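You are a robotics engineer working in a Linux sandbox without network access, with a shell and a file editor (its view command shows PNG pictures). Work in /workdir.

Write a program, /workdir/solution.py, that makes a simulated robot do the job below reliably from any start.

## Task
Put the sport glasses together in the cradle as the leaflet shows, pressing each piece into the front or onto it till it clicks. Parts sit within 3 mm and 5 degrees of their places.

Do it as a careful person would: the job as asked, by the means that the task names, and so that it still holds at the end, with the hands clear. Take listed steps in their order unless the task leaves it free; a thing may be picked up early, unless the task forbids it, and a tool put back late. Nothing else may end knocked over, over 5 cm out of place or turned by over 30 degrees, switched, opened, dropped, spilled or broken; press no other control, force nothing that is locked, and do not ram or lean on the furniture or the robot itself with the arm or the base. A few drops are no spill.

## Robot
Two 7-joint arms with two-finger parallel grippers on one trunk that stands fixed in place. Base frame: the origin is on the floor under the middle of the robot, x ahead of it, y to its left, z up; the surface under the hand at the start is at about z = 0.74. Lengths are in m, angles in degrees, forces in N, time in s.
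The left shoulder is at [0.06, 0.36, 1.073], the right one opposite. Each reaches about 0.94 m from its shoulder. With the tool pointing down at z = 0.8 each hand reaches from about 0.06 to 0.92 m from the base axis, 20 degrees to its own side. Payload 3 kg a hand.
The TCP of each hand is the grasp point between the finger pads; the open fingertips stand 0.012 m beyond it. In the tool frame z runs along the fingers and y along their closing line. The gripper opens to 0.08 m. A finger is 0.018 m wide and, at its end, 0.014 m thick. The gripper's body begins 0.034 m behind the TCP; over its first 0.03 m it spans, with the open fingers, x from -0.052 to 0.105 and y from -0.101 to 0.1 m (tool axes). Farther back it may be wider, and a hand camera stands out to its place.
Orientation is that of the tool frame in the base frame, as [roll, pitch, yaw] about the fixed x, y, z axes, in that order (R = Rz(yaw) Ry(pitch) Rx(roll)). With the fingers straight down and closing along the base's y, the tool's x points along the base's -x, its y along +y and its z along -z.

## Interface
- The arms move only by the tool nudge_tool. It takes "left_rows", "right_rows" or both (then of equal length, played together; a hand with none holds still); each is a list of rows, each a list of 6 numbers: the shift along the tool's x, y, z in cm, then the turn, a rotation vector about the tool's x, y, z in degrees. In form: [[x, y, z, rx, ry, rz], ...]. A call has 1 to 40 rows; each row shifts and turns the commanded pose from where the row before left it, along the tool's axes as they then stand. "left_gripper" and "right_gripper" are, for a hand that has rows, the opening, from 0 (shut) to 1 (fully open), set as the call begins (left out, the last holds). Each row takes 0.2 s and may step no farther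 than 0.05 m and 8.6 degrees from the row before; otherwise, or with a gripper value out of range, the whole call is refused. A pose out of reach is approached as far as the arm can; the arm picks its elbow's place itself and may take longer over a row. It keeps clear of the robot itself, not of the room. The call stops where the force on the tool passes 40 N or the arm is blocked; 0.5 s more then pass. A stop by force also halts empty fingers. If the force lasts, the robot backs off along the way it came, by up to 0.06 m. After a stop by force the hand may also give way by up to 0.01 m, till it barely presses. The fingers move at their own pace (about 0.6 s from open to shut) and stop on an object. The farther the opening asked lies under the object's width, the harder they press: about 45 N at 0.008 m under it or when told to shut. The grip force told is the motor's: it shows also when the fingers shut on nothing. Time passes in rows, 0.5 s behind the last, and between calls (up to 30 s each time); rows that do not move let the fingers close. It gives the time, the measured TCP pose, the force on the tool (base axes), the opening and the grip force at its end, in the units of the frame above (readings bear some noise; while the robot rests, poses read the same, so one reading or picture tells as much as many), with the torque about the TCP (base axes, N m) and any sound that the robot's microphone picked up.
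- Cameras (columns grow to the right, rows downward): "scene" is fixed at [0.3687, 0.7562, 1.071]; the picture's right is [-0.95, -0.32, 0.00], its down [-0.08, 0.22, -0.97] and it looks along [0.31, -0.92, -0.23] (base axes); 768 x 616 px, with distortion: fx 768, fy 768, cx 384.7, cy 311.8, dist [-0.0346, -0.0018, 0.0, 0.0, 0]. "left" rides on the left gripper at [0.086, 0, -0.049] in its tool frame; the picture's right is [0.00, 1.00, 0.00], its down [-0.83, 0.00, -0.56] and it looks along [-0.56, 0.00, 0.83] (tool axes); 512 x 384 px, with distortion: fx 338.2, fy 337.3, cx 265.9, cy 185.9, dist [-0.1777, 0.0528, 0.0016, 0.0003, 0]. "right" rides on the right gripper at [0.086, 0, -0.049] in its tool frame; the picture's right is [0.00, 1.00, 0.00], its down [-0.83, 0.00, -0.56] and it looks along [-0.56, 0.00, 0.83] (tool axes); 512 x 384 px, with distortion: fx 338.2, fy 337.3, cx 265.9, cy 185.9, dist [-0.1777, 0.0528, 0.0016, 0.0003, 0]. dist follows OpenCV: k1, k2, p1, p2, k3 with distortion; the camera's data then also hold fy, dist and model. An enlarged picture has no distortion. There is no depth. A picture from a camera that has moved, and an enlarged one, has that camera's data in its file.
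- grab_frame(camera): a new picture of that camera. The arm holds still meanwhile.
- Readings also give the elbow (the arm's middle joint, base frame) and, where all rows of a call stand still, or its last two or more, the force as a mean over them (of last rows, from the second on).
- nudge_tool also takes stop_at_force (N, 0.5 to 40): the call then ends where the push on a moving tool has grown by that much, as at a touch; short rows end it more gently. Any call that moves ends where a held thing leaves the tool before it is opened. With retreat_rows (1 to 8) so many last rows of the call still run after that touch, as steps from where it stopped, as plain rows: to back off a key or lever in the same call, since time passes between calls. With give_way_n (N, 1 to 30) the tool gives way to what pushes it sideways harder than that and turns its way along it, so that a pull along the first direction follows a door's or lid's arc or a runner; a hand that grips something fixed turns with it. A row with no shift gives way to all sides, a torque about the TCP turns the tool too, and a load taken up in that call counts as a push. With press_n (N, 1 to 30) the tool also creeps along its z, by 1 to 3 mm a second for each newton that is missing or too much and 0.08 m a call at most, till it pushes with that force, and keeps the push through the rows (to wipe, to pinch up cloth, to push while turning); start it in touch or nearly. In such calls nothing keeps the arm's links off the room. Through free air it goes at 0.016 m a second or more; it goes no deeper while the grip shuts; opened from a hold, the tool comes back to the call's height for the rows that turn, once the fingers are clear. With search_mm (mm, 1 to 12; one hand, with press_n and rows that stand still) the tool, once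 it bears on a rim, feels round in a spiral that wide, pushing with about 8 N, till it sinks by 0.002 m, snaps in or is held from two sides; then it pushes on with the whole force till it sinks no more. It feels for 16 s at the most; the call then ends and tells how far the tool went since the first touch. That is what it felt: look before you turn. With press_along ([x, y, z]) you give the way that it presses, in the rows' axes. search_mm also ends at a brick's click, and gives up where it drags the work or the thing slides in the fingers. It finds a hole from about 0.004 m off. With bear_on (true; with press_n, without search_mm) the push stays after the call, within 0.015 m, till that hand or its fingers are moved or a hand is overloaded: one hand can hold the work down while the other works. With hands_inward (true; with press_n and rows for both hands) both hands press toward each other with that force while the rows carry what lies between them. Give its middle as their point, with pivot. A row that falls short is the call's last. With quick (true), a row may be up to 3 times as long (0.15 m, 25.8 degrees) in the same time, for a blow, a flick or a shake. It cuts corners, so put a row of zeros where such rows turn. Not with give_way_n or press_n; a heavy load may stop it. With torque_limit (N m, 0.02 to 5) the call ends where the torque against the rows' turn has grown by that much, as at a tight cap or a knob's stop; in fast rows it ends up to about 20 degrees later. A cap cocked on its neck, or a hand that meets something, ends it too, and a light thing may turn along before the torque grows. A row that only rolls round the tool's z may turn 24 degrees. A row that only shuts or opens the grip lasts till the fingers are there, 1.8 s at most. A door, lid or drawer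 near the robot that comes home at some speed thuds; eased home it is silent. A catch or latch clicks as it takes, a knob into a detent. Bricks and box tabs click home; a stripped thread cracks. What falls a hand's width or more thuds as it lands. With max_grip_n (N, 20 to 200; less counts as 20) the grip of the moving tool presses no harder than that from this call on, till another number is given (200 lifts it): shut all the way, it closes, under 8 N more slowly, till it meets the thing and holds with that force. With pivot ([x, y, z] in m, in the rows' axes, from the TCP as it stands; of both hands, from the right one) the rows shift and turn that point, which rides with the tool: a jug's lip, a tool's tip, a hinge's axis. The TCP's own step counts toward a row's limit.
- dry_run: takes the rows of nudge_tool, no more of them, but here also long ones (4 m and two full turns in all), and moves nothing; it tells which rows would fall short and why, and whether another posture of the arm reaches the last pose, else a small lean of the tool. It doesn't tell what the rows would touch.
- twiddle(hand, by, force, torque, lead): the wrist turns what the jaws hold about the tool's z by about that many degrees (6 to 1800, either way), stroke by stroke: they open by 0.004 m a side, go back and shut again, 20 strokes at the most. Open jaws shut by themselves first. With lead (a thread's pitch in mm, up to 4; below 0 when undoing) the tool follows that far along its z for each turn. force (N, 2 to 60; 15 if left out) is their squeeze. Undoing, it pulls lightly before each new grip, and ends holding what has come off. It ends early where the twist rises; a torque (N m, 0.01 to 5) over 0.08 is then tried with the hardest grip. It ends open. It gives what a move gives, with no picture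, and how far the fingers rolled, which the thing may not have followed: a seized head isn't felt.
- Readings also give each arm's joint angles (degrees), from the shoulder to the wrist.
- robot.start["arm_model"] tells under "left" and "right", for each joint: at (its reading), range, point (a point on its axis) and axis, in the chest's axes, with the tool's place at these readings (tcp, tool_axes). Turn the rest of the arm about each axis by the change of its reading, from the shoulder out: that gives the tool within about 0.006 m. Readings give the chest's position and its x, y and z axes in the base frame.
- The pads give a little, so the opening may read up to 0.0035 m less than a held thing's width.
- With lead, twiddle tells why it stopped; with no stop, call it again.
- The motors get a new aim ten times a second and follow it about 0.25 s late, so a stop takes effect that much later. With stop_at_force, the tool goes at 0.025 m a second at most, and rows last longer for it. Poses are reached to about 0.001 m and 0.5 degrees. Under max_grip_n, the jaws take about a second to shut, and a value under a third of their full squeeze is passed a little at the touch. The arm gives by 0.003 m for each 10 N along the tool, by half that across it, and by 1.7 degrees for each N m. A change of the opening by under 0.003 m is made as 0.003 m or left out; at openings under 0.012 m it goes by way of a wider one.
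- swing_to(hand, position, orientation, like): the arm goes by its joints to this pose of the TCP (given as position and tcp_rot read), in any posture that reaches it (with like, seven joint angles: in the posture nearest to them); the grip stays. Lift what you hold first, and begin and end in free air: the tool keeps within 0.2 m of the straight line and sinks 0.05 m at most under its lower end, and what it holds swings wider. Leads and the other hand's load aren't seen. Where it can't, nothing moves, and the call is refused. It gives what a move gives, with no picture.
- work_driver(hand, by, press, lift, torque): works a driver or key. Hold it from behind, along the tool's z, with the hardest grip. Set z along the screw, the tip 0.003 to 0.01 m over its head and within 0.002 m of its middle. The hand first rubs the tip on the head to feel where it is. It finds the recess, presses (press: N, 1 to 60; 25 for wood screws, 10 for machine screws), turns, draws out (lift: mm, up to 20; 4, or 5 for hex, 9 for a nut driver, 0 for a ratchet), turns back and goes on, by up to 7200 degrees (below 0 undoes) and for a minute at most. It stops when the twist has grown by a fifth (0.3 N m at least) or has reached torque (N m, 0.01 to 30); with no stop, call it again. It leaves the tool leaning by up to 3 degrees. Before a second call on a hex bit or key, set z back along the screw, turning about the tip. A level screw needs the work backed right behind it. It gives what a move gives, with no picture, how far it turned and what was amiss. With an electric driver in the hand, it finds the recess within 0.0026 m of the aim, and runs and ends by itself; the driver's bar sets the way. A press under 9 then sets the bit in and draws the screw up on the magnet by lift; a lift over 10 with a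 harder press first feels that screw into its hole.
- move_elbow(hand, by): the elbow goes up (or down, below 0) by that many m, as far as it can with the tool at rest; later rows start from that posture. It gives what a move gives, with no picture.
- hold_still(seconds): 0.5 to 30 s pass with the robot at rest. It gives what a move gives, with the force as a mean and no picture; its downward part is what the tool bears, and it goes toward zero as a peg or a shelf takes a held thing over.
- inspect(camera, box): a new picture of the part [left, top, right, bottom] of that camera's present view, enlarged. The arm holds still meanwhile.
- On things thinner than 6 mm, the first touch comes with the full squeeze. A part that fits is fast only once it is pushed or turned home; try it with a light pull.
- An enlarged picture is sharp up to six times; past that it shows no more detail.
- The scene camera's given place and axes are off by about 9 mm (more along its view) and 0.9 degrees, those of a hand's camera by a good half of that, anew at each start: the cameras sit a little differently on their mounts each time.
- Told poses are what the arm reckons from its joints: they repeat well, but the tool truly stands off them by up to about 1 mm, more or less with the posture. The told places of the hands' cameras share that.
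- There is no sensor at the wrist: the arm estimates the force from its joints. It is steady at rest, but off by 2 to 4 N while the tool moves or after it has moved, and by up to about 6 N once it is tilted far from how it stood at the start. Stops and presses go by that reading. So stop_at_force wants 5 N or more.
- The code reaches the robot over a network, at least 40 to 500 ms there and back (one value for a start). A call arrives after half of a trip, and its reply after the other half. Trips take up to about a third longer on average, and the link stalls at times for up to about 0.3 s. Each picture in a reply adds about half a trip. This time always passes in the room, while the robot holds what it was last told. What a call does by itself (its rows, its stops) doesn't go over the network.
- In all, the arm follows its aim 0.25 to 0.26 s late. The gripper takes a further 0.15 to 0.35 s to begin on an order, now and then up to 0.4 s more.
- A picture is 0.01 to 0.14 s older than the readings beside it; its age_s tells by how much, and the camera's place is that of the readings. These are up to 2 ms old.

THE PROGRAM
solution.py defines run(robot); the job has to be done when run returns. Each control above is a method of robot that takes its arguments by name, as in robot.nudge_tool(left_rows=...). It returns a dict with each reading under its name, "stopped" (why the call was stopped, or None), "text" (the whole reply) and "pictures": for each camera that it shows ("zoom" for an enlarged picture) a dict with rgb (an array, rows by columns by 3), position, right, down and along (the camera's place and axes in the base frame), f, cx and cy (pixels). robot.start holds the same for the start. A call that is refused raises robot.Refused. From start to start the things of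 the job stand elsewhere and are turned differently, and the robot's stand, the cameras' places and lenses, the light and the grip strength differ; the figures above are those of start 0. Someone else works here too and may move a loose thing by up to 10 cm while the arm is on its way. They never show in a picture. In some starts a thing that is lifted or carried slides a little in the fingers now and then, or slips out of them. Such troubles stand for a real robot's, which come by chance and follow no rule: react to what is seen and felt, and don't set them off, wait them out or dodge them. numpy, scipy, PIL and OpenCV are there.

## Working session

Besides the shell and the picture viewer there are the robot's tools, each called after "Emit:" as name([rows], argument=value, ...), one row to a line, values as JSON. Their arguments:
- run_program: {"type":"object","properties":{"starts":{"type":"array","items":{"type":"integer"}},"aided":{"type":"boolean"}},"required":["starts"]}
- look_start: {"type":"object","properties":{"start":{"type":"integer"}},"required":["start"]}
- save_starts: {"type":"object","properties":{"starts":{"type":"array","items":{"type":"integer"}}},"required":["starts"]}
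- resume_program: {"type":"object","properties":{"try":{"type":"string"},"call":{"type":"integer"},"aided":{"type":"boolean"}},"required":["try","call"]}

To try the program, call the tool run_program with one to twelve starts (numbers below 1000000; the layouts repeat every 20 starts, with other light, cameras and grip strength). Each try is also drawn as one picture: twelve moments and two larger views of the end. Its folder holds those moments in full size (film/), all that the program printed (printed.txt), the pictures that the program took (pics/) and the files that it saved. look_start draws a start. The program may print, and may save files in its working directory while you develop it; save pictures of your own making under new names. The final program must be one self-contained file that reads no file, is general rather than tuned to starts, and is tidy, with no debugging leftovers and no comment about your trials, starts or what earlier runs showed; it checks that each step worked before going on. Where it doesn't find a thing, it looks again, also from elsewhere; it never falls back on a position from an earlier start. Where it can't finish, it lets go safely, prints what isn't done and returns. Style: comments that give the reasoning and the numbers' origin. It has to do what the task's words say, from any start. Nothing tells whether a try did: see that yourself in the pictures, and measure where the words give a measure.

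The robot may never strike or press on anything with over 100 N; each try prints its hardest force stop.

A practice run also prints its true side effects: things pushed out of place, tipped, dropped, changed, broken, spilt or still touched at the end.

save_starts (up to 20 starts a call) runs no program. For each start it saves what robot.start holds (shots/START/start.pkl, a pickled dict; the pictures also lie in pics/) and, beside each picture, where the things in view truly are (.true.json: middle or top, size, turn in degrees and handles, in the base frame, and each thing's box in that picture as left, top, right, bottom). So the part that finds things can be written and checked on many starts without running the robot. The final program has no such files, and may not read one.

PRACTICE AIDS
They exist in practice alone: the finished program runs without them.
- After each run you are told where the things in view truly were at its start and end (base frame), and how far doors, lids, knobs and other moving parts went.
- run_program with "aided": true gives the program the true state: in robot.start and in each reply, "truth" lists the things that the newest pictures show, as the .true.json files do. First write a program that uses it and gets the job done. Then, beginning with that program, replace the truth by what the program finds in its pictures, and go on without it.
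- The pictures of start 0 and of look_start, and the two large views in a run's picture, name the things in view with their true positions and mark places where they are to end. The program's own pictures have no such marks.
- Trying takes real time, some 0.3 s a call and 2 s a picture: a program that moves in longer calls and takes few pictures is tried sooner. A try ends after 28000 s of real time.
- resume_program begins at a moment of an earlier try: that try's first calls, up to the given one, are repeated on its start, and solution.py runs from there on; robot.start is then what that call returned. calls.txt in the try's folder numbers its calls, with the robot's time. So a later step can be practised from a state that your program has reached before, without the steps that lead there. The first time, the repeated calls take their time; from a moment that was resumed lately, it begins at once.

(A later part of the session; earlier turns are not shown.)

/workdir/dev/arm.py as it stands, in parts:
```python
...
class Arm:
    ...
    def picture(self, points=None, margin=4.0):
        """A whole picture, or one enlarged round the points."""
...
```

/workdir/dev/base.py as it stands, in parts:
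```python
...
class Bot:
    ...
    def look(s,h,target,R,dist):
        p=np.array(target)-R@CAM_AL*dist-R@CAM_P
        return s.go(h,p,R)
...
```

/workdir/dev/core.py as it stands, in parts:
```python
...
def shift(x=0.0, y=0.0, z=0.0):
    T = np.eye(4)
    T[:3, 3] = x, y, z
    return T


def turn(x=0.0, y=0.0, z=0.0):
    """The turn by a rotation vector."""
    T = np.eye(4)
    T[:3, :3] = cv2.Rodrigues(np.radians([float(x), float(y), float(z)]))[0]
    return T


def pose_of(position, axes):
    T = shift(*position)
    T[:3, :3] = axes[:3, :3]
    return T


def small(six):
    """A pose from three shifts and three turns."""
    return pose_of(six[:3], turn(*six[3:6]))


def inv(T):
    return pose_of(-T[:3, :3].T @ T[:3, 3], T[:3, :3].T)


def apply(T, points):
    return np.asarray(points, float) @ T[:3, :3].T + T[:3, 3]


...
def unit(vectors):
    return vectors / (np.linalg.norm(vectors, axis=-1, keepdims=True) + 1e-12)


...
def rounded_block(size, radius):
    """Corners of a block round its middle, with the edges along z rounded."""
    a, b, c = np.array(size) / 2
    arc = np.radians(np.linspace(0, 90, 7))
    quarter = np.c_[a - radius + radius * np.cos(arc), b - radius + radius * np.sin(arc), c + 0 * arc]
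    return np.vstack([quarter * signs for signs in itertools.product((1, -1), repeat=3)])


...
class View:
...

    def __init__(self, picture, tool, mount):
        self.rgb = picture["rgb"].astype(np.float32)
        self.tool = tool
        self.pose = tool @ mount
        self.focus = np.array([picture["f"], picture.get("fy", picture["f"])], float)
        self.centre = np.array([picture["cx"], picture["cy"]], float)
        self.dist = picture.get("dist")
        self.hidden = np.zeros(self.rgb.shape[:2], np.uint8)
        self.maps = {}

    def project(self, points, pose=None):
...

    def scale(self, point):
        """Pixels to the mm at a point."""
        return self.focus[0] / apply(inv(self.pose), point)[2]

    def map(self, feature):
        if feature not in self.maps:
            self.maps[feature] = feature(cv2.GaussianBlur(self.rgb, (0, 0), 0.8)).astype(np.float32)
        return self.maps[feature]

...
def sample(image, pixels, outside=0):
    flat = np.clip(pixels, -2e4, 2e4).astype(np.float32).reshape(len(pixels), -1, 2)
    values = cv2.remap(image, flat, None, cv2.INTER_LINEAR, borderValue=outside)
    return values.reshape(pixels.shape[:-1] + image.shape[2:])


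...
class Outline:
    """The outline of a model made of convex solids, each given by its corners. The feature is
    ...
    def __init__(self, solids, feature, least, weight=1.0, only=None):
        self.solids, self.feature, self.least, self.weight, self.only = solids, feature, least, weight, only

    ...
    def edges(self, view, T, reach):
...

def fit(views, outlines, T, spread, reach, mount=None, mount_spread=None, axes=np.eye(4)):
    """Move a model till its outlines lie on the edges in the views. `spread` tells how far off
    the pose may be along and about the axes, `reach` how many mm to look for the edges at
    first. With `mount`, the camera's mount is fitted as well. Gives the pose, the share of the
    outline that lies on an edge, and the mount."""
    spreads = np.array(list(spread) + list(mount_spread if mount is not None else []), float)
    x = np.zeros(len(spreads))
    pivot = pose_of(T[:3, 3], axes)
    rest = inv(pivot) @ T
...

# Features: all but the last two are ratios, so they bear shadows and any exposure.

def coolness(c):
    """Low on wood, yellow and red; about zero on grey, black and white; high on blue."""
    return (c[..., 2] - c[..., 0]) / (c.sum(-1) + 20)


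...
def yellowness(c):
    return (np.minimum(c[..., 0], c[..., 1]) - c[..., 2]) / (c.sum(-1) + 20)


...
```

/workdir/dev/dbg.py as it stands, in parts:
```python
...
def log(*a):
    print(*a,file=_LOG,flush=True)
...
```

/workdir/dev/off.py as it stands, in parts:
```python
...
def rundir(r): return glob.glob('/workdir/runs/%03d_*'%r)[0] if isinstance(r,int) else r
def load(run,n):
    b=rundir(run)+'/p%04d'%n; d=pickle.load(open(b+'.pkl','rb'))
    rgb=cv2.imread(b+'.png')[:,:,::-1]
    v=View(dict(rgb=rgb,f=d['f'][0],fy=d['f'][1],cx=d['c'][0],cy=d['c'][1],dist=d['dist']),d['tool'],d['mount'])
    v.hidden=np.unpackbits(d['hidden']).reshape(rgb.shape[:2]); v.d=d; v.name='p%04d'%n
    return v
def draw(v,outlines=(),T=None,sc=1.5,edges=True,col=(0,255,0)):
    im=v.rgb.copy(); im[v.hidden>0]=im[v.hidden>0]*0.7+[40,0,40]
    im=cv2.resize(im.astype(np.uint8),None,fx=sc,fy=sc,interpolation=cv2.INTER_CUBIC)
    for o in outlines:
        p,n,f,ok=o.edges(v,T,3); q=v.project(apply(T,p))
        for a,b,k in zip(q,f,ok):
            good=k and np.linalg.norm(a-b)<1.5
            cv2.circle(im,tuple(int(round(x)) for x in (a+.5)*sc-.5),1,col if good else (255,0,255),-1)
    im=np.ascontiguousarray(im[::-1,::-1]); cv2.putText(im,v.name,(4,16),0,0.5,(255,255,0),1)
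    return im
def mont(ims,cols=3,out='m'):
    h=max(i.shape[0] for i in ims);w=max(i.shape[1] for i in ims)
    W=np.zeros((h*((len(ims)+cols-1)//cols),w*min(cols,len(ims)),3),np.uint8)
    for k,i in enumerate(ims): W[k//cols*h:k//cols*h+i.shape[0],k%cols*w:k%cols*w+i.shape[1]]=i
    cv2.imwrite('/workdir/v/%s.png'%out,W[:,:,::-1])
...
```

View /workdir/v/m.png

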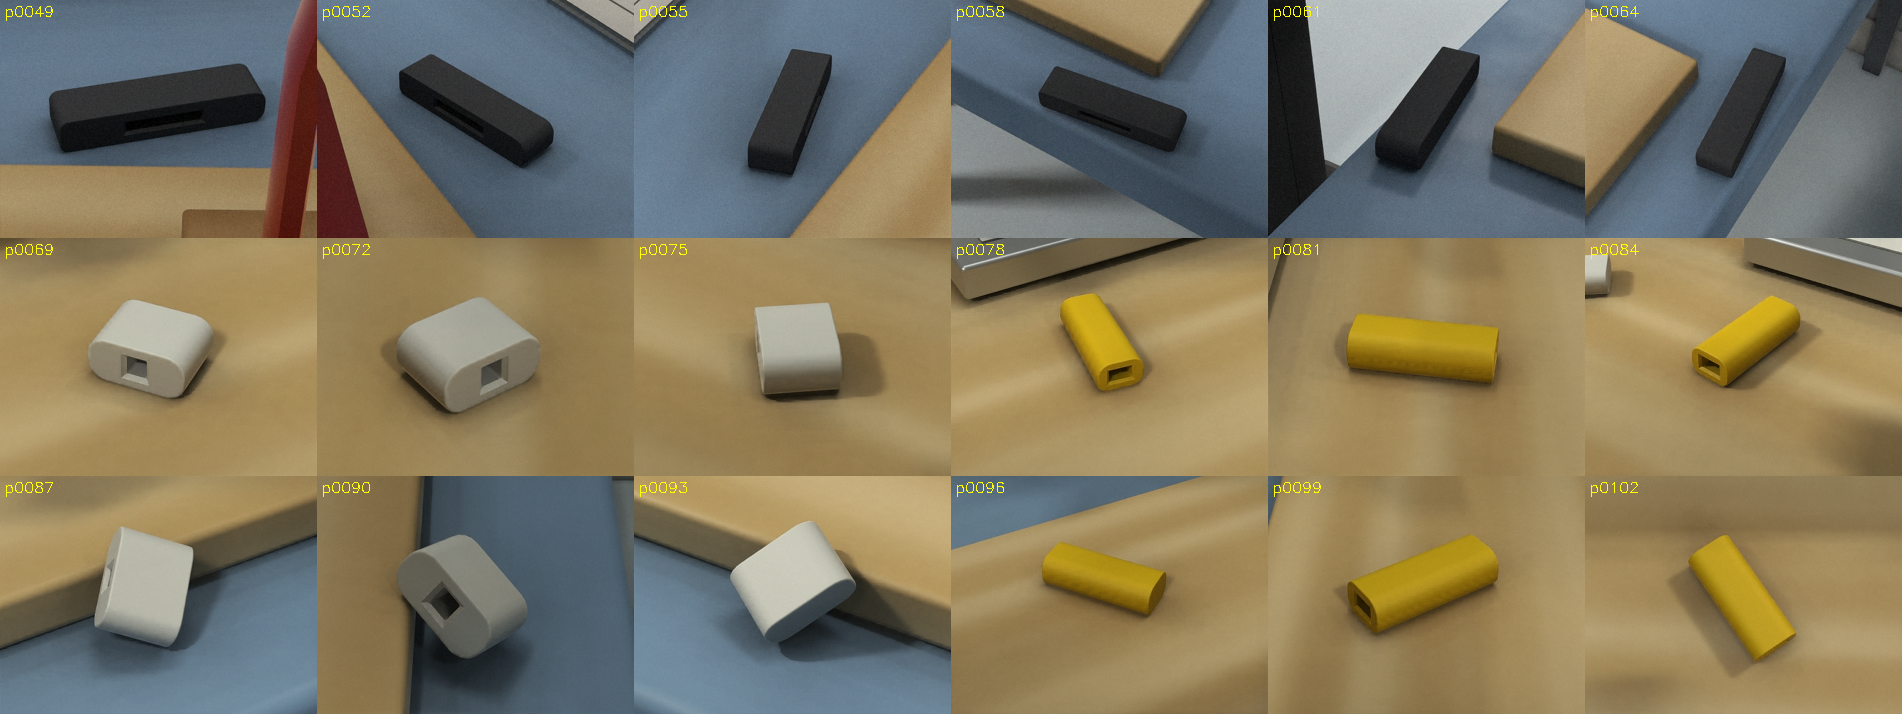

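View /workdir/v/m2.png

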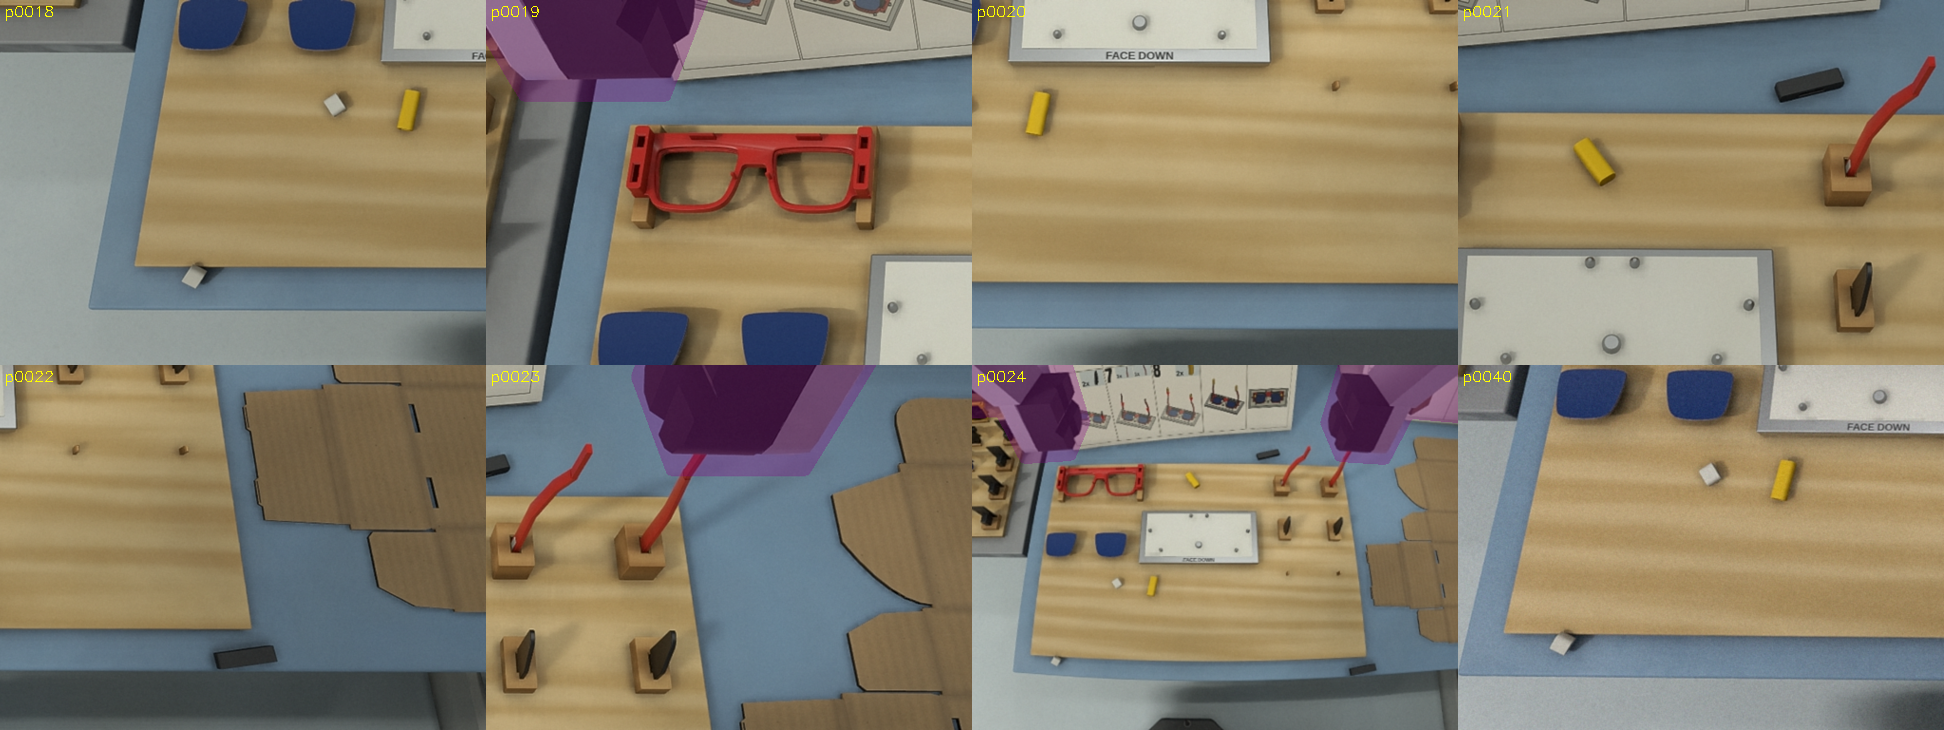

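```bash
cd /workdir; cat > /tmp/a.py <<'E'
import sys; sys.path.insert(0,'/workdir/dev')
from off import *
ims=[]
for s in (6,10,16):
    r='/workdir/runs/014_start%d'%s
    L=[l.split() for l in open(r+'/log.txt') if l.startswith('PART')]
    ims+=[draw(load(r,int(l[-1])),sc=.42) for l in L]
    for t in load(r,int(L[0][-1])).d['truth']+load(r,24).d['truth']:
        if t['name'] in('nose pad','brow pad','ear grip'): print(s,t)
mont(ims,9,'m')
E
python3 /tmp/a.py | cut -c1-150 | tail -8
```

```text
16 {'name': 'brow pad', 'centre': [0.534, -0.266, 0.747], 'size': [0.044, 0.008, 0.011], 'yaw': 102.0, 'tilt': 90, 'foot_top_z': [0.743, 0.751]}
16 {'name': 'ear grip', 'centre': [0.762, 0.042, 0.753], 'size': [0.008, 0.012, 0.03], 'yaw': -96.0, 'tilt': 90, 'foot_top_z': [0.749, 0.757]}
16 {'name': 'nose pad', 'centre': [0.553, -0.002, 0.753], 'size': [0.007, 0.015, 0.011], 'yaw': 9.0, 'tilt': 90, 'foot_top_z': [0.749, 0.756]}
16 {'name': 'brow pad', 'centre': [0.485, 0.006, 0.752], 'size': [0.044, 0.008, 0.011], 'yaw': -6.0, 'tilt': 91, 'foot_top_z': [0.74, 0.764]}
16 {'name': 'ear grip', 'centre': [0.603, 0.141, 0.753], 'size': [0.008, 0.012, 0.03], 'yaw': -67.0, 'tilt': 90, 'foot_top_z': [0.749, 0.757]}
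16 {'name': 'nose pad', 'centre': [0.488, 0.25, 0.744], 'size': [0.007, 0.015, 0.011], 'yaw': 27.0, 'tilt': 90, 'foot_top_z': [0.74, 0.747]}
16 {'name': 'brow pad', 'centre': [0.534, -0.266, 0.747], 'size': [0.044, 0.008, 0.011], 'yaw': 102.0, 'tilt': 90, 'foot_top_z': [0.743, 0.751]}
16 {'name': 'ear grip', 'centre': [0.762, 0.042, 0.753], 'size': [0.008, 0.012, 0.03], 'yaw': -96.0, 'tilt': 90, 'foot_top_z': [0.749, 0.757]}
```

View /workdir/v/m.png

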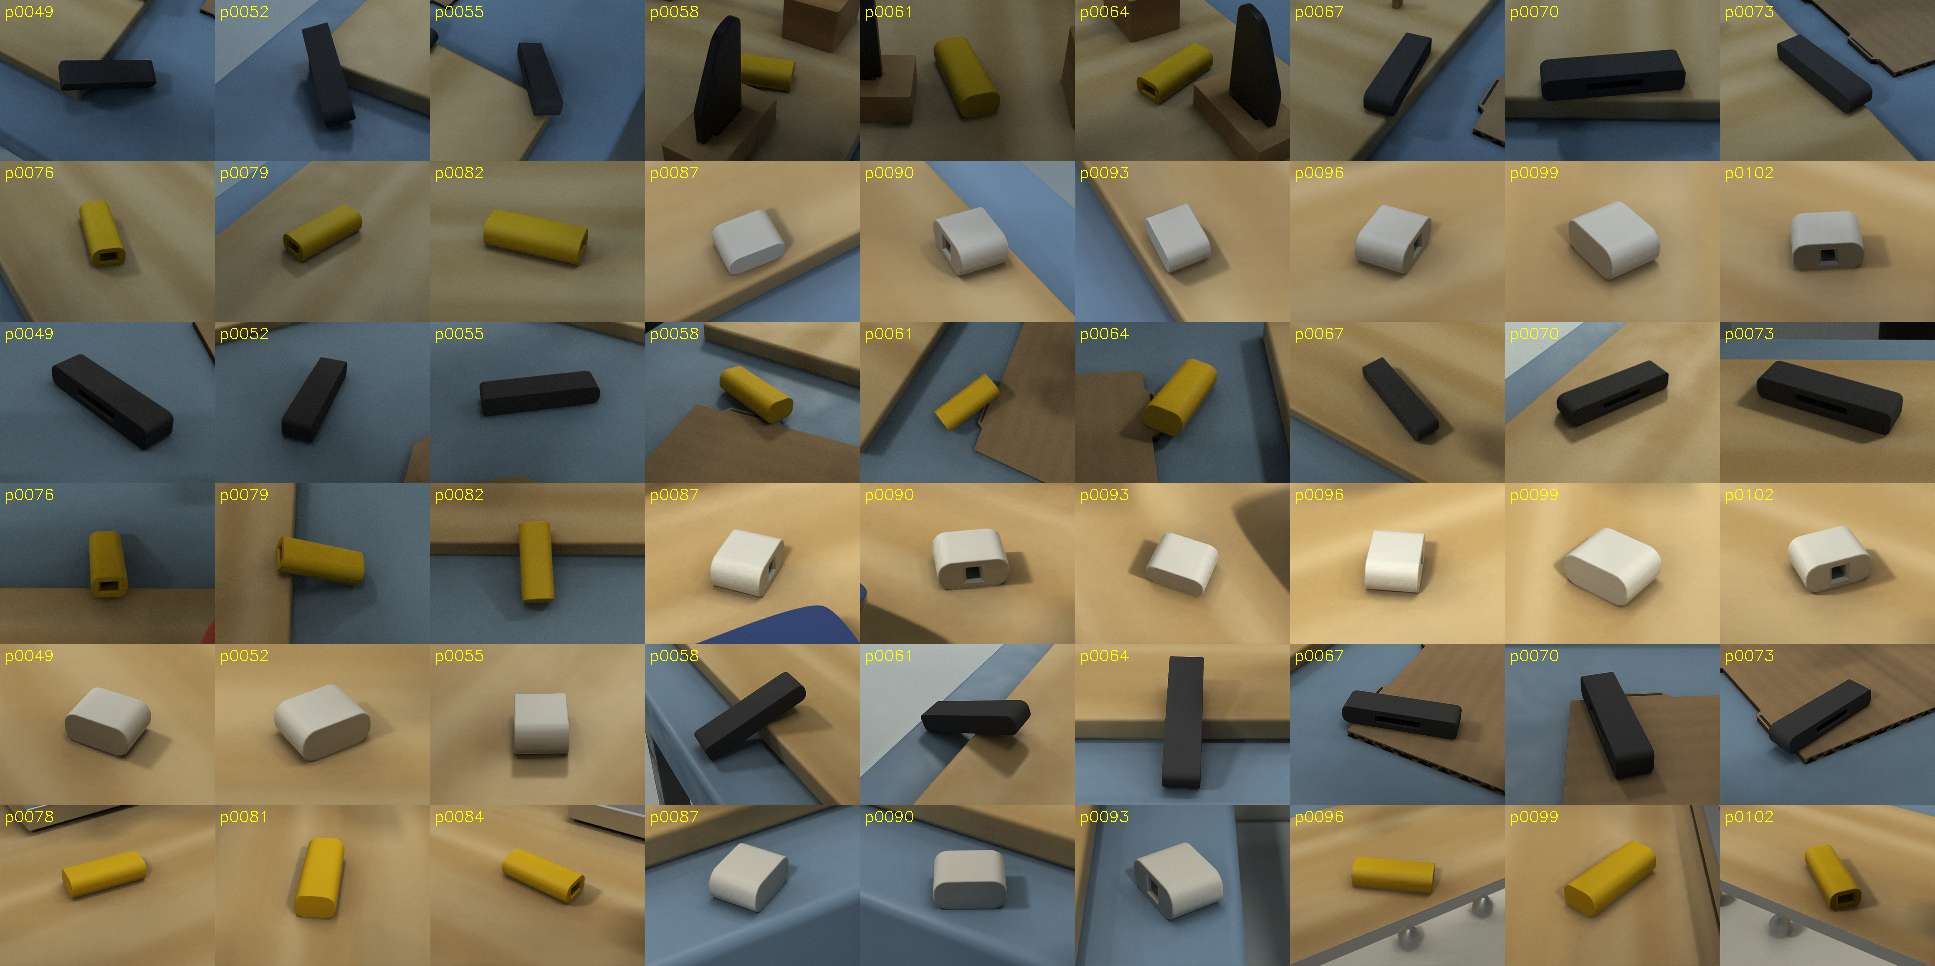

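```bash
cd /workdir
cat >> dev/off.py <<'E'
def pics(r,word): return [int(l.split()[1][1:]) for l in open(r+'/log.txt') if l.startswith('   pic') and word in l]
def whites(r):
    W={}
    for n in pics(r,'calibrate'):
        v=load(r,n); P=np.array([[(x,y,13) for x in range(-60,61,10)] for y in (-5,5,15,25)],float)
        W.setdefault(v.d['side'],[]).append(np.median(sample(v.rgb,v.project(P)).reshape(-1,3),0))
    return W
E
cat > /tmp/a.py <<'E'
import sys; sys.path.insert(0,'/workdir/dev')
from off import *
for s in (13,6,10,16):
    r='/workdir/runs/014_start%d'%s
    W=whites(r)
    for n in (24,46):
        v=load(r,n); w=np.array(W[v.d['side']]); print(s,v.d['side'],w.mean(1),np.median(w,0)); w=np.median(w,0)
        pts={'slab':(-30,10,13),'wood':(0,-120,0),'wood2':(185,-20,0),'blue':(0,-212,-9),'blue2':(275,100,-9),'lens':(-142,-16,16),'red':(-172,120,16)}
        for i,t in enumerate(v.d['truth']):
            if t['name'] in('nose pad','brow pad','ear grip'): pts[t['name'][0]+str(i)]=apply(inv(v.d['kit']),np.array(t['centre'])*1000)+(0,0,3)
        o=''
        for k,p in sorted(pts.items()):
            c=sample(cv2.blur(v.rgb,(3,3)),v.project(np.array([p],float)))[0]/w*200
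            o+=' %s %d/%d'%(k[:5],c.mean(),100*coolness(c))
        print('    ',o)
E
python3 /tmp/a.py
```

```text
13 left [189.11 188.88 158.23 201.59 185.65] [193.65 193.64 179.3 ]
      b3 61/2 b9 51/3 blue 133/11 blue2 127/12 e12 143/-38 e6 142/-37 lens 68/32 n2 197/0 n8 185/0 red 106/-36 slab 212/0 wood 162/-11 wood2 166/-12
13 right [192.1  181.9  150.18 154.11 173.64] [178.52 175.45 166.95]
      b3 81/3 b9 77/3 blue 186/11 blue2 160/12 e12 187/-38 e6 194/-36 lens 100/31 n2 281/0 n8 273/0 red 148/-36 slab 270/0 wood 227/-11 wood2 218/-12
6 left [184.81 214.03 168.63 209.5  206.13] [205.61 208.58 204.21]
      b3 63/5 b9 69/2 blue 138/12 blue2 143/12 e12 146/-35 e6 153/-36 lens 69/34 n2 189/0 n8 215/0 red 114/-33 slab 226/0 wood 167/-10 wood2 184/-11
6 right [137.61 149.2  110.69 120.51  95.47] [113.94 122.49 125.09]
      b3 64/5 b9 73/3 blue 165/12 blue2 157/13 e12 160/-37 e6 163/-37 lens 81/38 n2 234/0 n8 246/0 red 138/-35 slab 250/0 wood 203/-11 wood2 211/-12
10 left [214.29 209.61 190.61 215.56 198.72] [216.41 214.05 198.37]
      b3 67/3 b9 67/2 blue 153/11 blue2 145/12 e12 149/-37 e6 143/-35 lens 75/31 n2 215/0 n8 219/0 red 113/-35 slab 231/0 wood 177/-11 wood2 180/-13
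10 right [147.5  143.12 122.17 149.86 130.36] [148.89 146.77 133.71]
      b3 71/4 b9 80/2 blue 185/11 blue2 158/13 e12 168/-37 e6 177/-35 lens 100/30 n2 267/0 n8 281/0 red 145/-37 slab 267/0 wood 230/-11 wood2 220/-12
16 left [195.31 199.62 156.76 200.91 173.19] [204.01 199.12 182.8 ]
      b3 47/2 b9 51/2 blue 115/12 blue2 114/10 e12 132/-37 e6 120/-37 lens 61/32 n2 169/0 n8 169/0 red 97/-35 slab 191/0 wood 140/-11 wood2 149/-12
16 right [174.15 161.04 138.68 147.89 133.11] [153.5  151.41 138.75]
      b3 76/3 b9 78/2 blue 183/12 blue2 159/12 e12 170/-38 e6 187/-37 lens 93/33 n2 253/0 n8 273/0 red 144/-36 slab 266/0 wood 214/-11 wood2 215/-13
```

```bash
cd /workdir; cat > /tmp/a.py <<'E'
import sys; sys.path.insert(0,'/workdir/dev')
from off import *
ims=[];A=[];B=[];C=[]
for s,ns in ((13,(72,90,93,55,61)),(6,(90,49,70)),(10,(96,52)),(16,(55,93))):
    r='/workdir/runs/014_start%d'%s; W=whites(r)
    for n in ns:
        v=load(r,n); w=np.median(W[v.d['side']],0); c=cv2.GaussianBlur(v.rgb/w*w.mean(),(0,0),1.2)
        f=lambda x: cv2.resize(x,None,fx=.62,fy=.62,interpolation=cv2.INTER_AREA)[::-1,::-1]
        cm=lambda x: f(cv2.applyColorMap(np.clip(x,0,255).astype(np.uint8),cv2.COLORMAP_TURBO))
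        A.append(cm(128+coolness(c)*700)); B.append(cm(np.log(c.max(-1)+10)*110-370))
mont(A[:6]+B[:6]+A[6:]+B[6:],6,'m')
E
python3 /tmp/a.py
```

```text
(no output)
```

View /workdir/v/m.png

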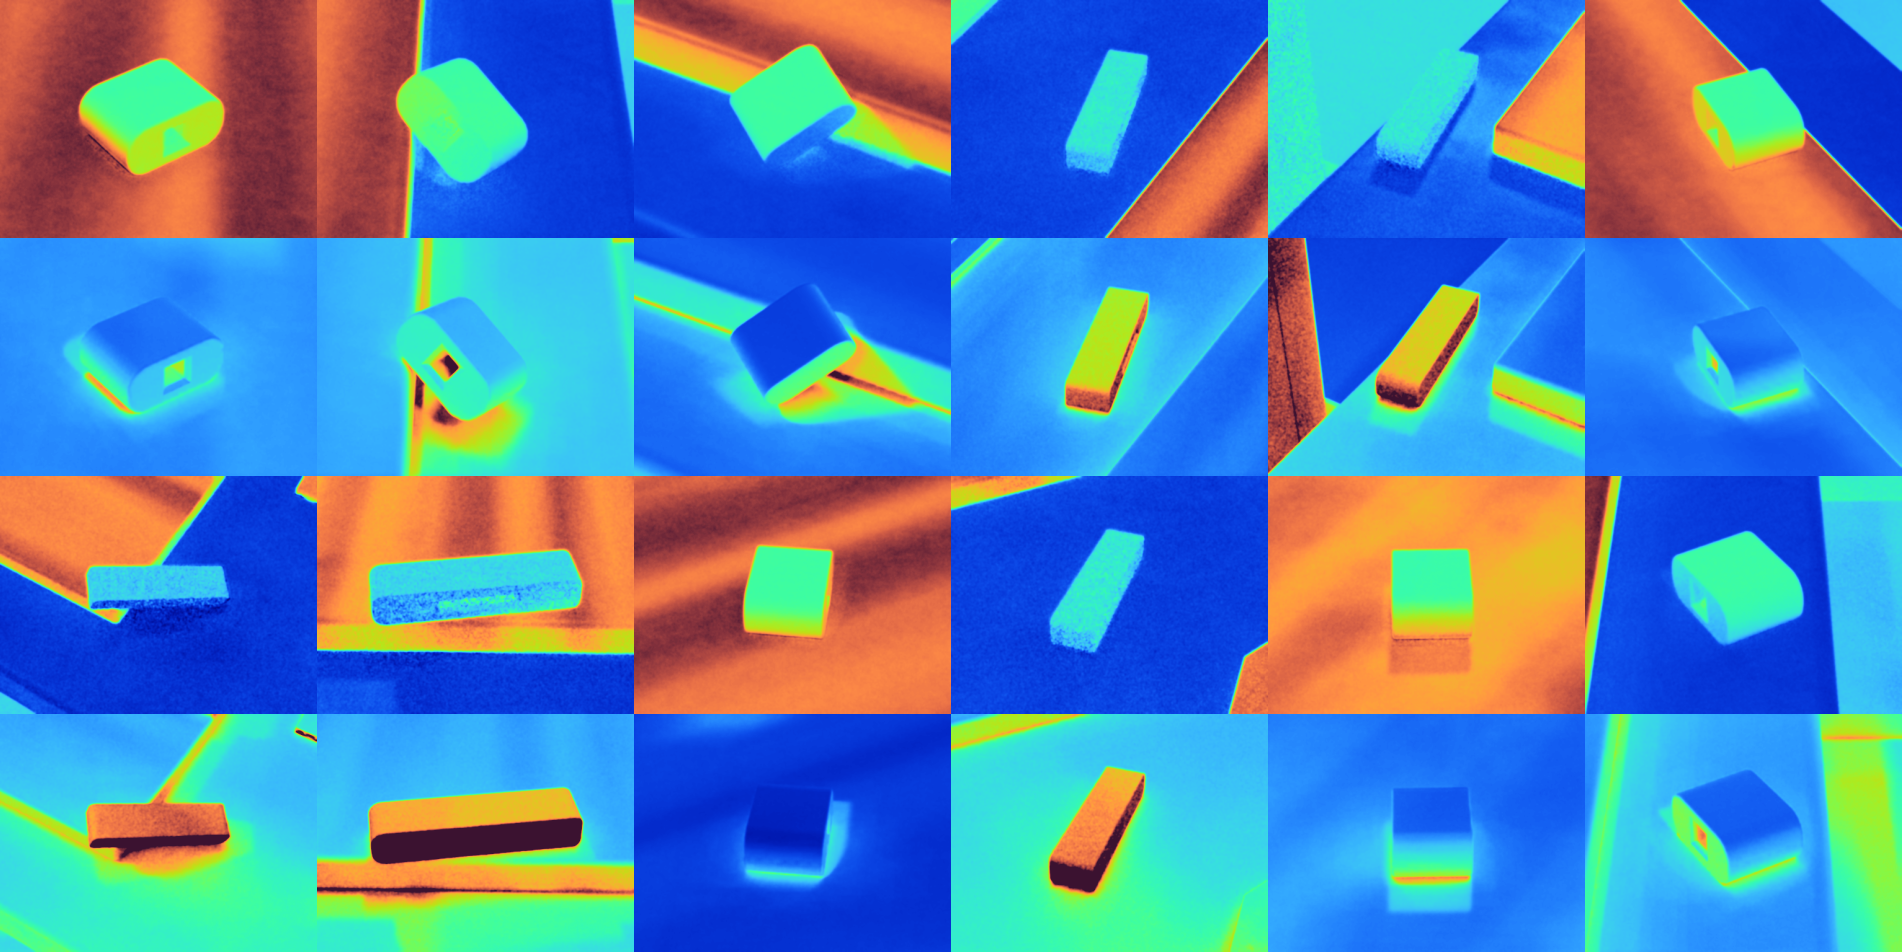

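```bash
cd /workdir/dev; cp core.py core_old.py; python3 - <<'E'
s=open('core.py').read()
a=s.index('def fit('); b=s.index('# Features')
s=s[:a]+'''def fit(views, outlines, T, spread, reach, axes=np.eye(4), mount=None, mount_spread=()):
    """Move a model till its outlines lie on the edges in the views. `spread` tells how far off
    the pose may be along and about the axes, `reach` how many mm to look for the edges at
    first. With `mount`, the camera's mount is fitted as well; else all views but the last may
    shift by the arm's stated error. Gives the pose, the share of the outline that lies on an
    edge, and the mount."""
    spreads = np.r_[spread, np.ones(3 * len(views) - 3) if mount is None else mount_spread]
    x = np.zeros(len(spreads))
    pivot = pose_of(T[:3, 3], axes)
    rest = inv(pivot) @ T

    def unpack(x):
        x = x * spreads
        if mount is None:
            cameras = [shift(*by) @ view.pose for view, by in zip(views, np.r_[x[6:], 0, 0, 0].reshape(-1, 3))]
        else:
            cameras = [view.tool @ mount @ small(x[6:]) for view in views]
        return pivot @ small(x[:6]) @ rest, cameras

    def as_seen(x):
        """Where the model has to be for each view, if the view keeps its told pose."""
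        pose, cameras = unpack(x)
        return {view: view.pose @ inv(camera) @ pose for view, camera in zip(views, cameras)}

    def misses(x):
        poses = as_seen(x)
        return np.concatenate([np.sum((view.project(apply(poses[view], points)) - pixels) * normals, axis=1)
                               for view, _, points, normals, pixels, _ in seen])

    reach_px = max(reach * max(view.scale(T[:3, 3]) for view in views), 3.0)
    for radius in [*np.geomspace(reach_px, 3.0, 6), 3.0]:
        seen = [(view, outline.weight, *outline.edges(view, pose, radius))
                for view, pose in as_seen(x).items() for outline in outlines]
        weights = np.concatenate([s[1] * s[5] for s in seen])
        if np.count_nonzero(weights) < 10:
            return T, 0.0, mount
        for width in (radius / 2, radius / 4, radius / 6):
            miss = misses(x)
            slope = np.column_stack([(misses(x + 1e-3 * e) - miss) * 1e3 for e in np.eye(len(x))])
            # Cauchy weights drop stray edges; neighbouring samples err alike, so each counts a tenth.
            w = weights / (1 + (miss / width) ** 2) ** 2 * 0.1 / width ** 2
            x = x - np.linalg.solve(slope.T @ (slope * w[:, None]) + np.eye(len(x)), slope.T @ (w * miss) + x)
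    share = np.mean((np.abs(misses(x)) < 1.5) & (weights > 0))
    return unpack(x)[0], share, None if mount is None else mount @ small((x * spreads)[6:])


'''+s[b:]
s=s.replace('''def __init__(self, picture, tool, mount):
        self.rgb = picture["rgb"].astype(np.float32)''','''def __init__(self, picture, tool, mount, white=1.0):
        self.rgb = (picture["rgb"] / white).astype(np.float32)''')
s=s.replace('''    def scale(self, point):''','''    def rays(self, pixels):
        """The directions in which pixels of an enlarged picture look."""
        xy = (np.asarray(pixels) - self.centre) / self.focus
        return unit(np.insert(xy, 2, 1, axis=-1)) @ self.pose[:3, :3].T

    def scale(self, point):''')
s+='''

def whiteness(c):
    return 0.1 * np.log(c.mean(-1) + 10) - np.abs(coolness(c))


def blobs(view, colour, smooth):
    """The patches of a colour that are over `smooth` pixels thick, as contours."""
    mask = (view.map(colour) > 0) & (view.hidden == 0)
    kernel = cv2.getStructuringElement(cv2.MORPH_ELLIPSE, (int(smooth) | 1,) * 2)
    mask = cv2.morphologyEx(cv2.medianBlur(mask.astype(np.uint8), 3), cv2.MORPH_OPEN, kernel)
    return [c[:, 0].astype(np.float32) for c in cv2.findContours(mask, cv2.RETR_EXTERNAL, cv2.CHAIN_APPROX_NONE)[0]]


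def is_white(c):
    return (np.abs(coolness(c)) < 0.05) & (c.min(-1) > 0.5 * np.median(c.min(-1)))


def is_black(c):
    return (np.abs(coolness(c) - 0.03) < 0.07) & (c.max(-1) < 0.6 * np.median(c.max(-1)))


def is_yellow(c):
    return yellowness(c) > 0.18


def guesses(views, patches, corners, attitudes, count):
    """The poses, among some attitudes, in which a body best fills the patches of colour.
    Each tangent of a patch spans a plane with the camera, and the body touches all these planes."""
    around = np.radians(np.arange(0, 360, 15))
    outward = np.c_[np.cos(around), np.sin(around)]
    planes, levels, cost = [], [], 0
    for view, patch in zip(views, patches):
        touch = patch[np.argmax(patch @ outward.T, axis=0)]
        normals = unit(np.cross(view.rays(touch), view.rays(touch + outward[:, ::-1] * (1, -1))))
        level = normals @ view.pose[:3, 3] - np.array([(n @ attitudes @ corners.T).max(1) for n in normals]).T
        flat = np.linalg.svd(normals, full_matrices=False)[0][:, :2]
        cost = cost + np.sqrt(np.abs(level - level @ flat @ flat.T) + 0.1).mean(1)
        planes.append(normals)
        levels.append(level)
    return planes, levels, cost
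'''
open('core.py','w').write(s)
s=open('off.py').read()
s=s.replace("def load(run,n):","_W={}\ndef load(run,n,wb=True):").replace("    v.hidden=np.unpackbits","""    if 'white' not in d and wb and pics(rundir(run),'calibrate'):
        if run not in _W: _W[run]=whites(rundir(run))
        w=np.median(_W[run][d['side']],0); v.rgb=(v.rgb/w*w.mean()).astype(np.float32)
    v.hidden=np.unpackbits""").replace("v=load(r,n); P=","v=load(r,n,False); P=").replace("im=v.rgb.copy();","im=np.clip(v.rgb,0,255);")
open('off.py','w').write(s)
E
echo
```

```text
(no output)
```

```bash
cd /workdir/dev; python3 - <<'E'
s=open('core.py').read()
a=s.index('def guesses(')
s=s[:a]+'''def guesses(views, patches, corners, attitudes, ground, count):
    """The poses, among some attitudes, in which a body best fills its patches of colour. Each
    tangent of a patch spans a plane with the camera; the body touches all these, and the ground."""
    around = np.radians(np.arange(0, 360, 15))
    outward = np.c_[np.cos(around), np.sin(around)]
    normals, levels = [[(0, 0, -0.3)]], [[-0.3 * ground]]
    for view, patch in zip(views, patches):
        touch = patch[np.argmax(patch @ outward.T, axis=0)]
        normals.append(unit(np.cross(view.rays(touch), view.rays(touch + outward[:, ::-1] * (1, -1)))))
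        levels.append(normals[-1] @ view.pose[:3, 3])
    planes = np.vstack(normals)
    levels = np.concatenate(levels) - np.array([(n @ attitudes @ corners.T).max(1) for n in planes]).T
    places = levels @ np.linalg.pinv(planes).T
    miss = (levels - places @ planes.T)[:, 1:].reshape(len(attitudes), len(views), -1)
    miss -= miss @ outward @ np.linalg.pinv(outward)        # a mere shift of a view doesn't count
    cost = np.sqrt(np.abs(miss) + 0.1).mean((1, 2))
    for _ in range(count):
        best = np.argmin(cost)
        yield pose_of(places[best], attitudes[best])
        cost[np.abs(np.sum(attitudes * attitudes[best], axis=1)).min(1) > np.cos(np.radians(15))] = np.inf
'''
open('core.py','w').write(s)
E
cat > /tmp/a.py <<'E'
import sys,time; sys.path.insert(0,'/workdir/dev')
from off import *
K={'n':((7,15,11),3.4,is_white,whiteness,.02),'b':((44,8,11),2.5,is_black,darkness,.1),'e':((8,12,30),3.2,is_yellow,yellowness,.04)}
FACES=[turn(),turn(x=90),turn(x=180),turn(x=-90),turn(y=90),turn(y=-90)]
FLAT=np.array([(turn(z=y)@f)[:3,:3] for f in FACES for y in range(0,360,4)])
ANY=Rotation.random(8000,random_state=0).as_matrix()
out={};ims=[]
for s in (13,6,10,16):
    r='/workdir/runs/014_start%d'%s
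    L=[l.split() for l in open(r+'/log.txt') if l.startswith('PART')]
    for i in range(0,18,3):
        k=L[i][1]; p=np.array(L[i][2:5],float); size,rad,col,feat,least=K[k]
        V=[load(r,int(l[-1])) for l in L[i:i+3]]; C=rounded_block(size,rad); O=[Outline([C],feat,least)]
        P=[max(blobs(v,col,2*v.scale(p)),key=lambda c:cv2.pointPolygonTest(c,tuple(v.project(p)),True)) for v in V]
        o='%d %s'%(s,k); t=time.time(); R=[]
        for sub in ((0,1,2),(0,1),(1,2),(2,0)):
            vs=[V[j] for j in sub]; ps=[P[j] for j in sub]
            F=[fit(vs,O,T,(2,2,2,10,10,10),1.5) for T in [*guesses(vs,ps,C,FLAT,0,2),*guesses(vs,ps,C,ANY,0,4)]]
            j=np.argmax([f[1] for f in F]); T,sh,_=F[j]; R.append(T)
            ang=np.degrees(np.arccos(min(1,np.abs((T[:3,:3]*R[0][:3,:3]).sum(0)).min())))
            o+=' | %d %.2f %.1f'%(j,sh,ang)
        T=R[0]; print(o,'| tilt %.1f'%np.degrees(np.arccos(abs(T[2,:3]).max())),(T[:3,3]-p).round(1),'%.1fs'%(time.time()-t))
        out.setdefault(k,[]).append((r,[int(l[-1]) for l in L[i:i+3]],T))
        ims.append(draw(V[2],O,T,sc=.62))
pickle.dump(out,open('/tmp/small.pkl','wb')); mont(ims,6)
E
python3 /tmp/a.py
```

```text
13 b | 4 0.85 0.0 | 0 0.95 0.3 | 0 0.76 6.2 | 5 0.83 0.2 | tilt 3.7 [-0.3  0.9  0.5] 1.2s
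13 b | 0 0.92 0.0 | 0 0.89 6.4 | 2 0.90 0.6 | 4 0.97 0.4 | tilt 2.0 [-0.4  1.1  0.3] 1.1s
13 n | 1 0.50 0.0 | 0 0.65 2.2 | 1 0.62 86.5 | 2 0.56 88.3 | tilt 1.0 [-0.1  0.3  0.5] 1.1s
13 e | 2 0.97 0.0 | 3 1.00 1.5 | 3 0.96 0.2 | 4 0.94 3.3 | tilt 2.3 [-0.4  0.4  0.9] 1.1s
13 n | 2 0.78 0.0 | 2 0.79 0.2 | 5 0.74 0.6 | 3 0.87 0.9 | tilt 37.7 [-1.   1.   0.1] 1.1s
13 e | 3 1.00 0.0 | 0 0.99 0.5 | 2 0.99 0.5 | 0 1.00 0.8 | tilt 4.1 [0.5 0.6 0.1] 1.1s
6 b | 0 0.85 0.0 | 1 0.80 1.5 | 2 0.81 0.3 | 0 0.95 0.4 | tilt 19.2 [-0.4  0.5 -0.9] 1.0s
6 e | 0 0.79 0.0 | 0 0.62 2.4 | 5 0.91 2.7 | 0 0.62 6.6 | tilt 1.4 [-0.7  0.   0.1] 1.0s
6 b | 4 0.89 0.0 | 0 0.87 1.7 | 0 0.97 0.2 | 0 0.93 6.1 | tilt 2.8 [-0.3  0.8 -0.4] 1.1s
6 e | 2 0.89 0.0 | 0 0.97 4.5 | 2 0.89 0.5 | 2 0.94 2.3 | tilt 2.6 [-0.5 -0.8  0.2] 1.0s
6 n | 2 0.80 0.0 | 0 0.78 4.6 | 0 0.80 0.4 | 2 0.83 1.0 | tilt 0.9 [-1.1 -0.6 -0.2] 1.1s
6 n | 0 0.57 0.0 | 0 0.71 3.9 | 0 0.47 5.2 | 0 0.48 0.2 | tilt 4.7 [-0.3 -0.6 -0.1] 1.1s
10 b | 0 0.93 0.0 | 0 0.88 3.3 | 3 0.96 1.1 | 5 0.79 70.7 | tilt 0.5 [-0.4 -0.9 -0.8] 1.1s
10 e | 2 0.87 0.0 | 3 0.90 4.3 | 2 0.95 1.5 | 2 0.83 0.2 | tilt 5.7 [ 0.  -0.4  0. ] 1.1s
10 b | 1 0.96 0.0 | 1 0.93 1.0 | 2 0.57 21.8 | 0 0.96 0.1 | tilt 3.6 [-0.5 -0.6 -0.4] 1.3s
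10 e | 2 0.97 0.0 | 2 0.97 0.2 | 2 0.95 2.5 | 4 0.95 2.6 | tilt 22.6 [ 0.2 -0.3 -0.6] 1.2s
10 n | 1 0.71 0.0 | 0 0.56 5.2 | 2 0.46 42.9 | 0 0.75 4.7 | tilt 0.5 [-0.7  0.  -0.5] 1.2s
10 n | 3 0.73 0.0 | 2 0.79 4.8 | 0 0.59 89.7 | 0 0.77 4.0 | tilt 0.7 [-0.3  0.1 -0. ] 1.3s
16 n | 3 0.42 0.0 | 0 0.56 38.0 | 1 0.73 89.9 | 1 0.73 89.7 | tilt 38.2 [-0.7  1.5  1.5] 1.2s
16 b | 2 0.88 0.0 | 2 0.91 0.6 | 2 0.87 0.3 | 3 0.91 0.2 | tilt 21.9 [ 0.4  0.5 -0.5] 1.1s
16 b | 0 0.91 0.0 | 0 0.93 0.3 | 0 0.92 1.8 | 5 0.94 1.8 | tilt 1.0 [ 0.4  0.7 -0.7] 1.1s
16 e | 0 0.99 0.0 | 0 0.99 0.0 | 2 1.00 1.1 | 0 0.98 0.6 | tilt 2.5 [0.4 0.3 0.6] 1.1s
16 n | 2 0.69 0.0 | 0 0.80 3.5 | 0 0.72 4.2 | 1 0.74 5.1 | tilt 4.6 [-0.3  0.8  0.9] 1.2s
16 e | 4 0.98 0.0 | 3 0.99 0.5 | 4 0.97 0.5 | 4 1.00 0.4 | tilt 3.5 [ 0.2 -0.1  0.3] 1.2s
```

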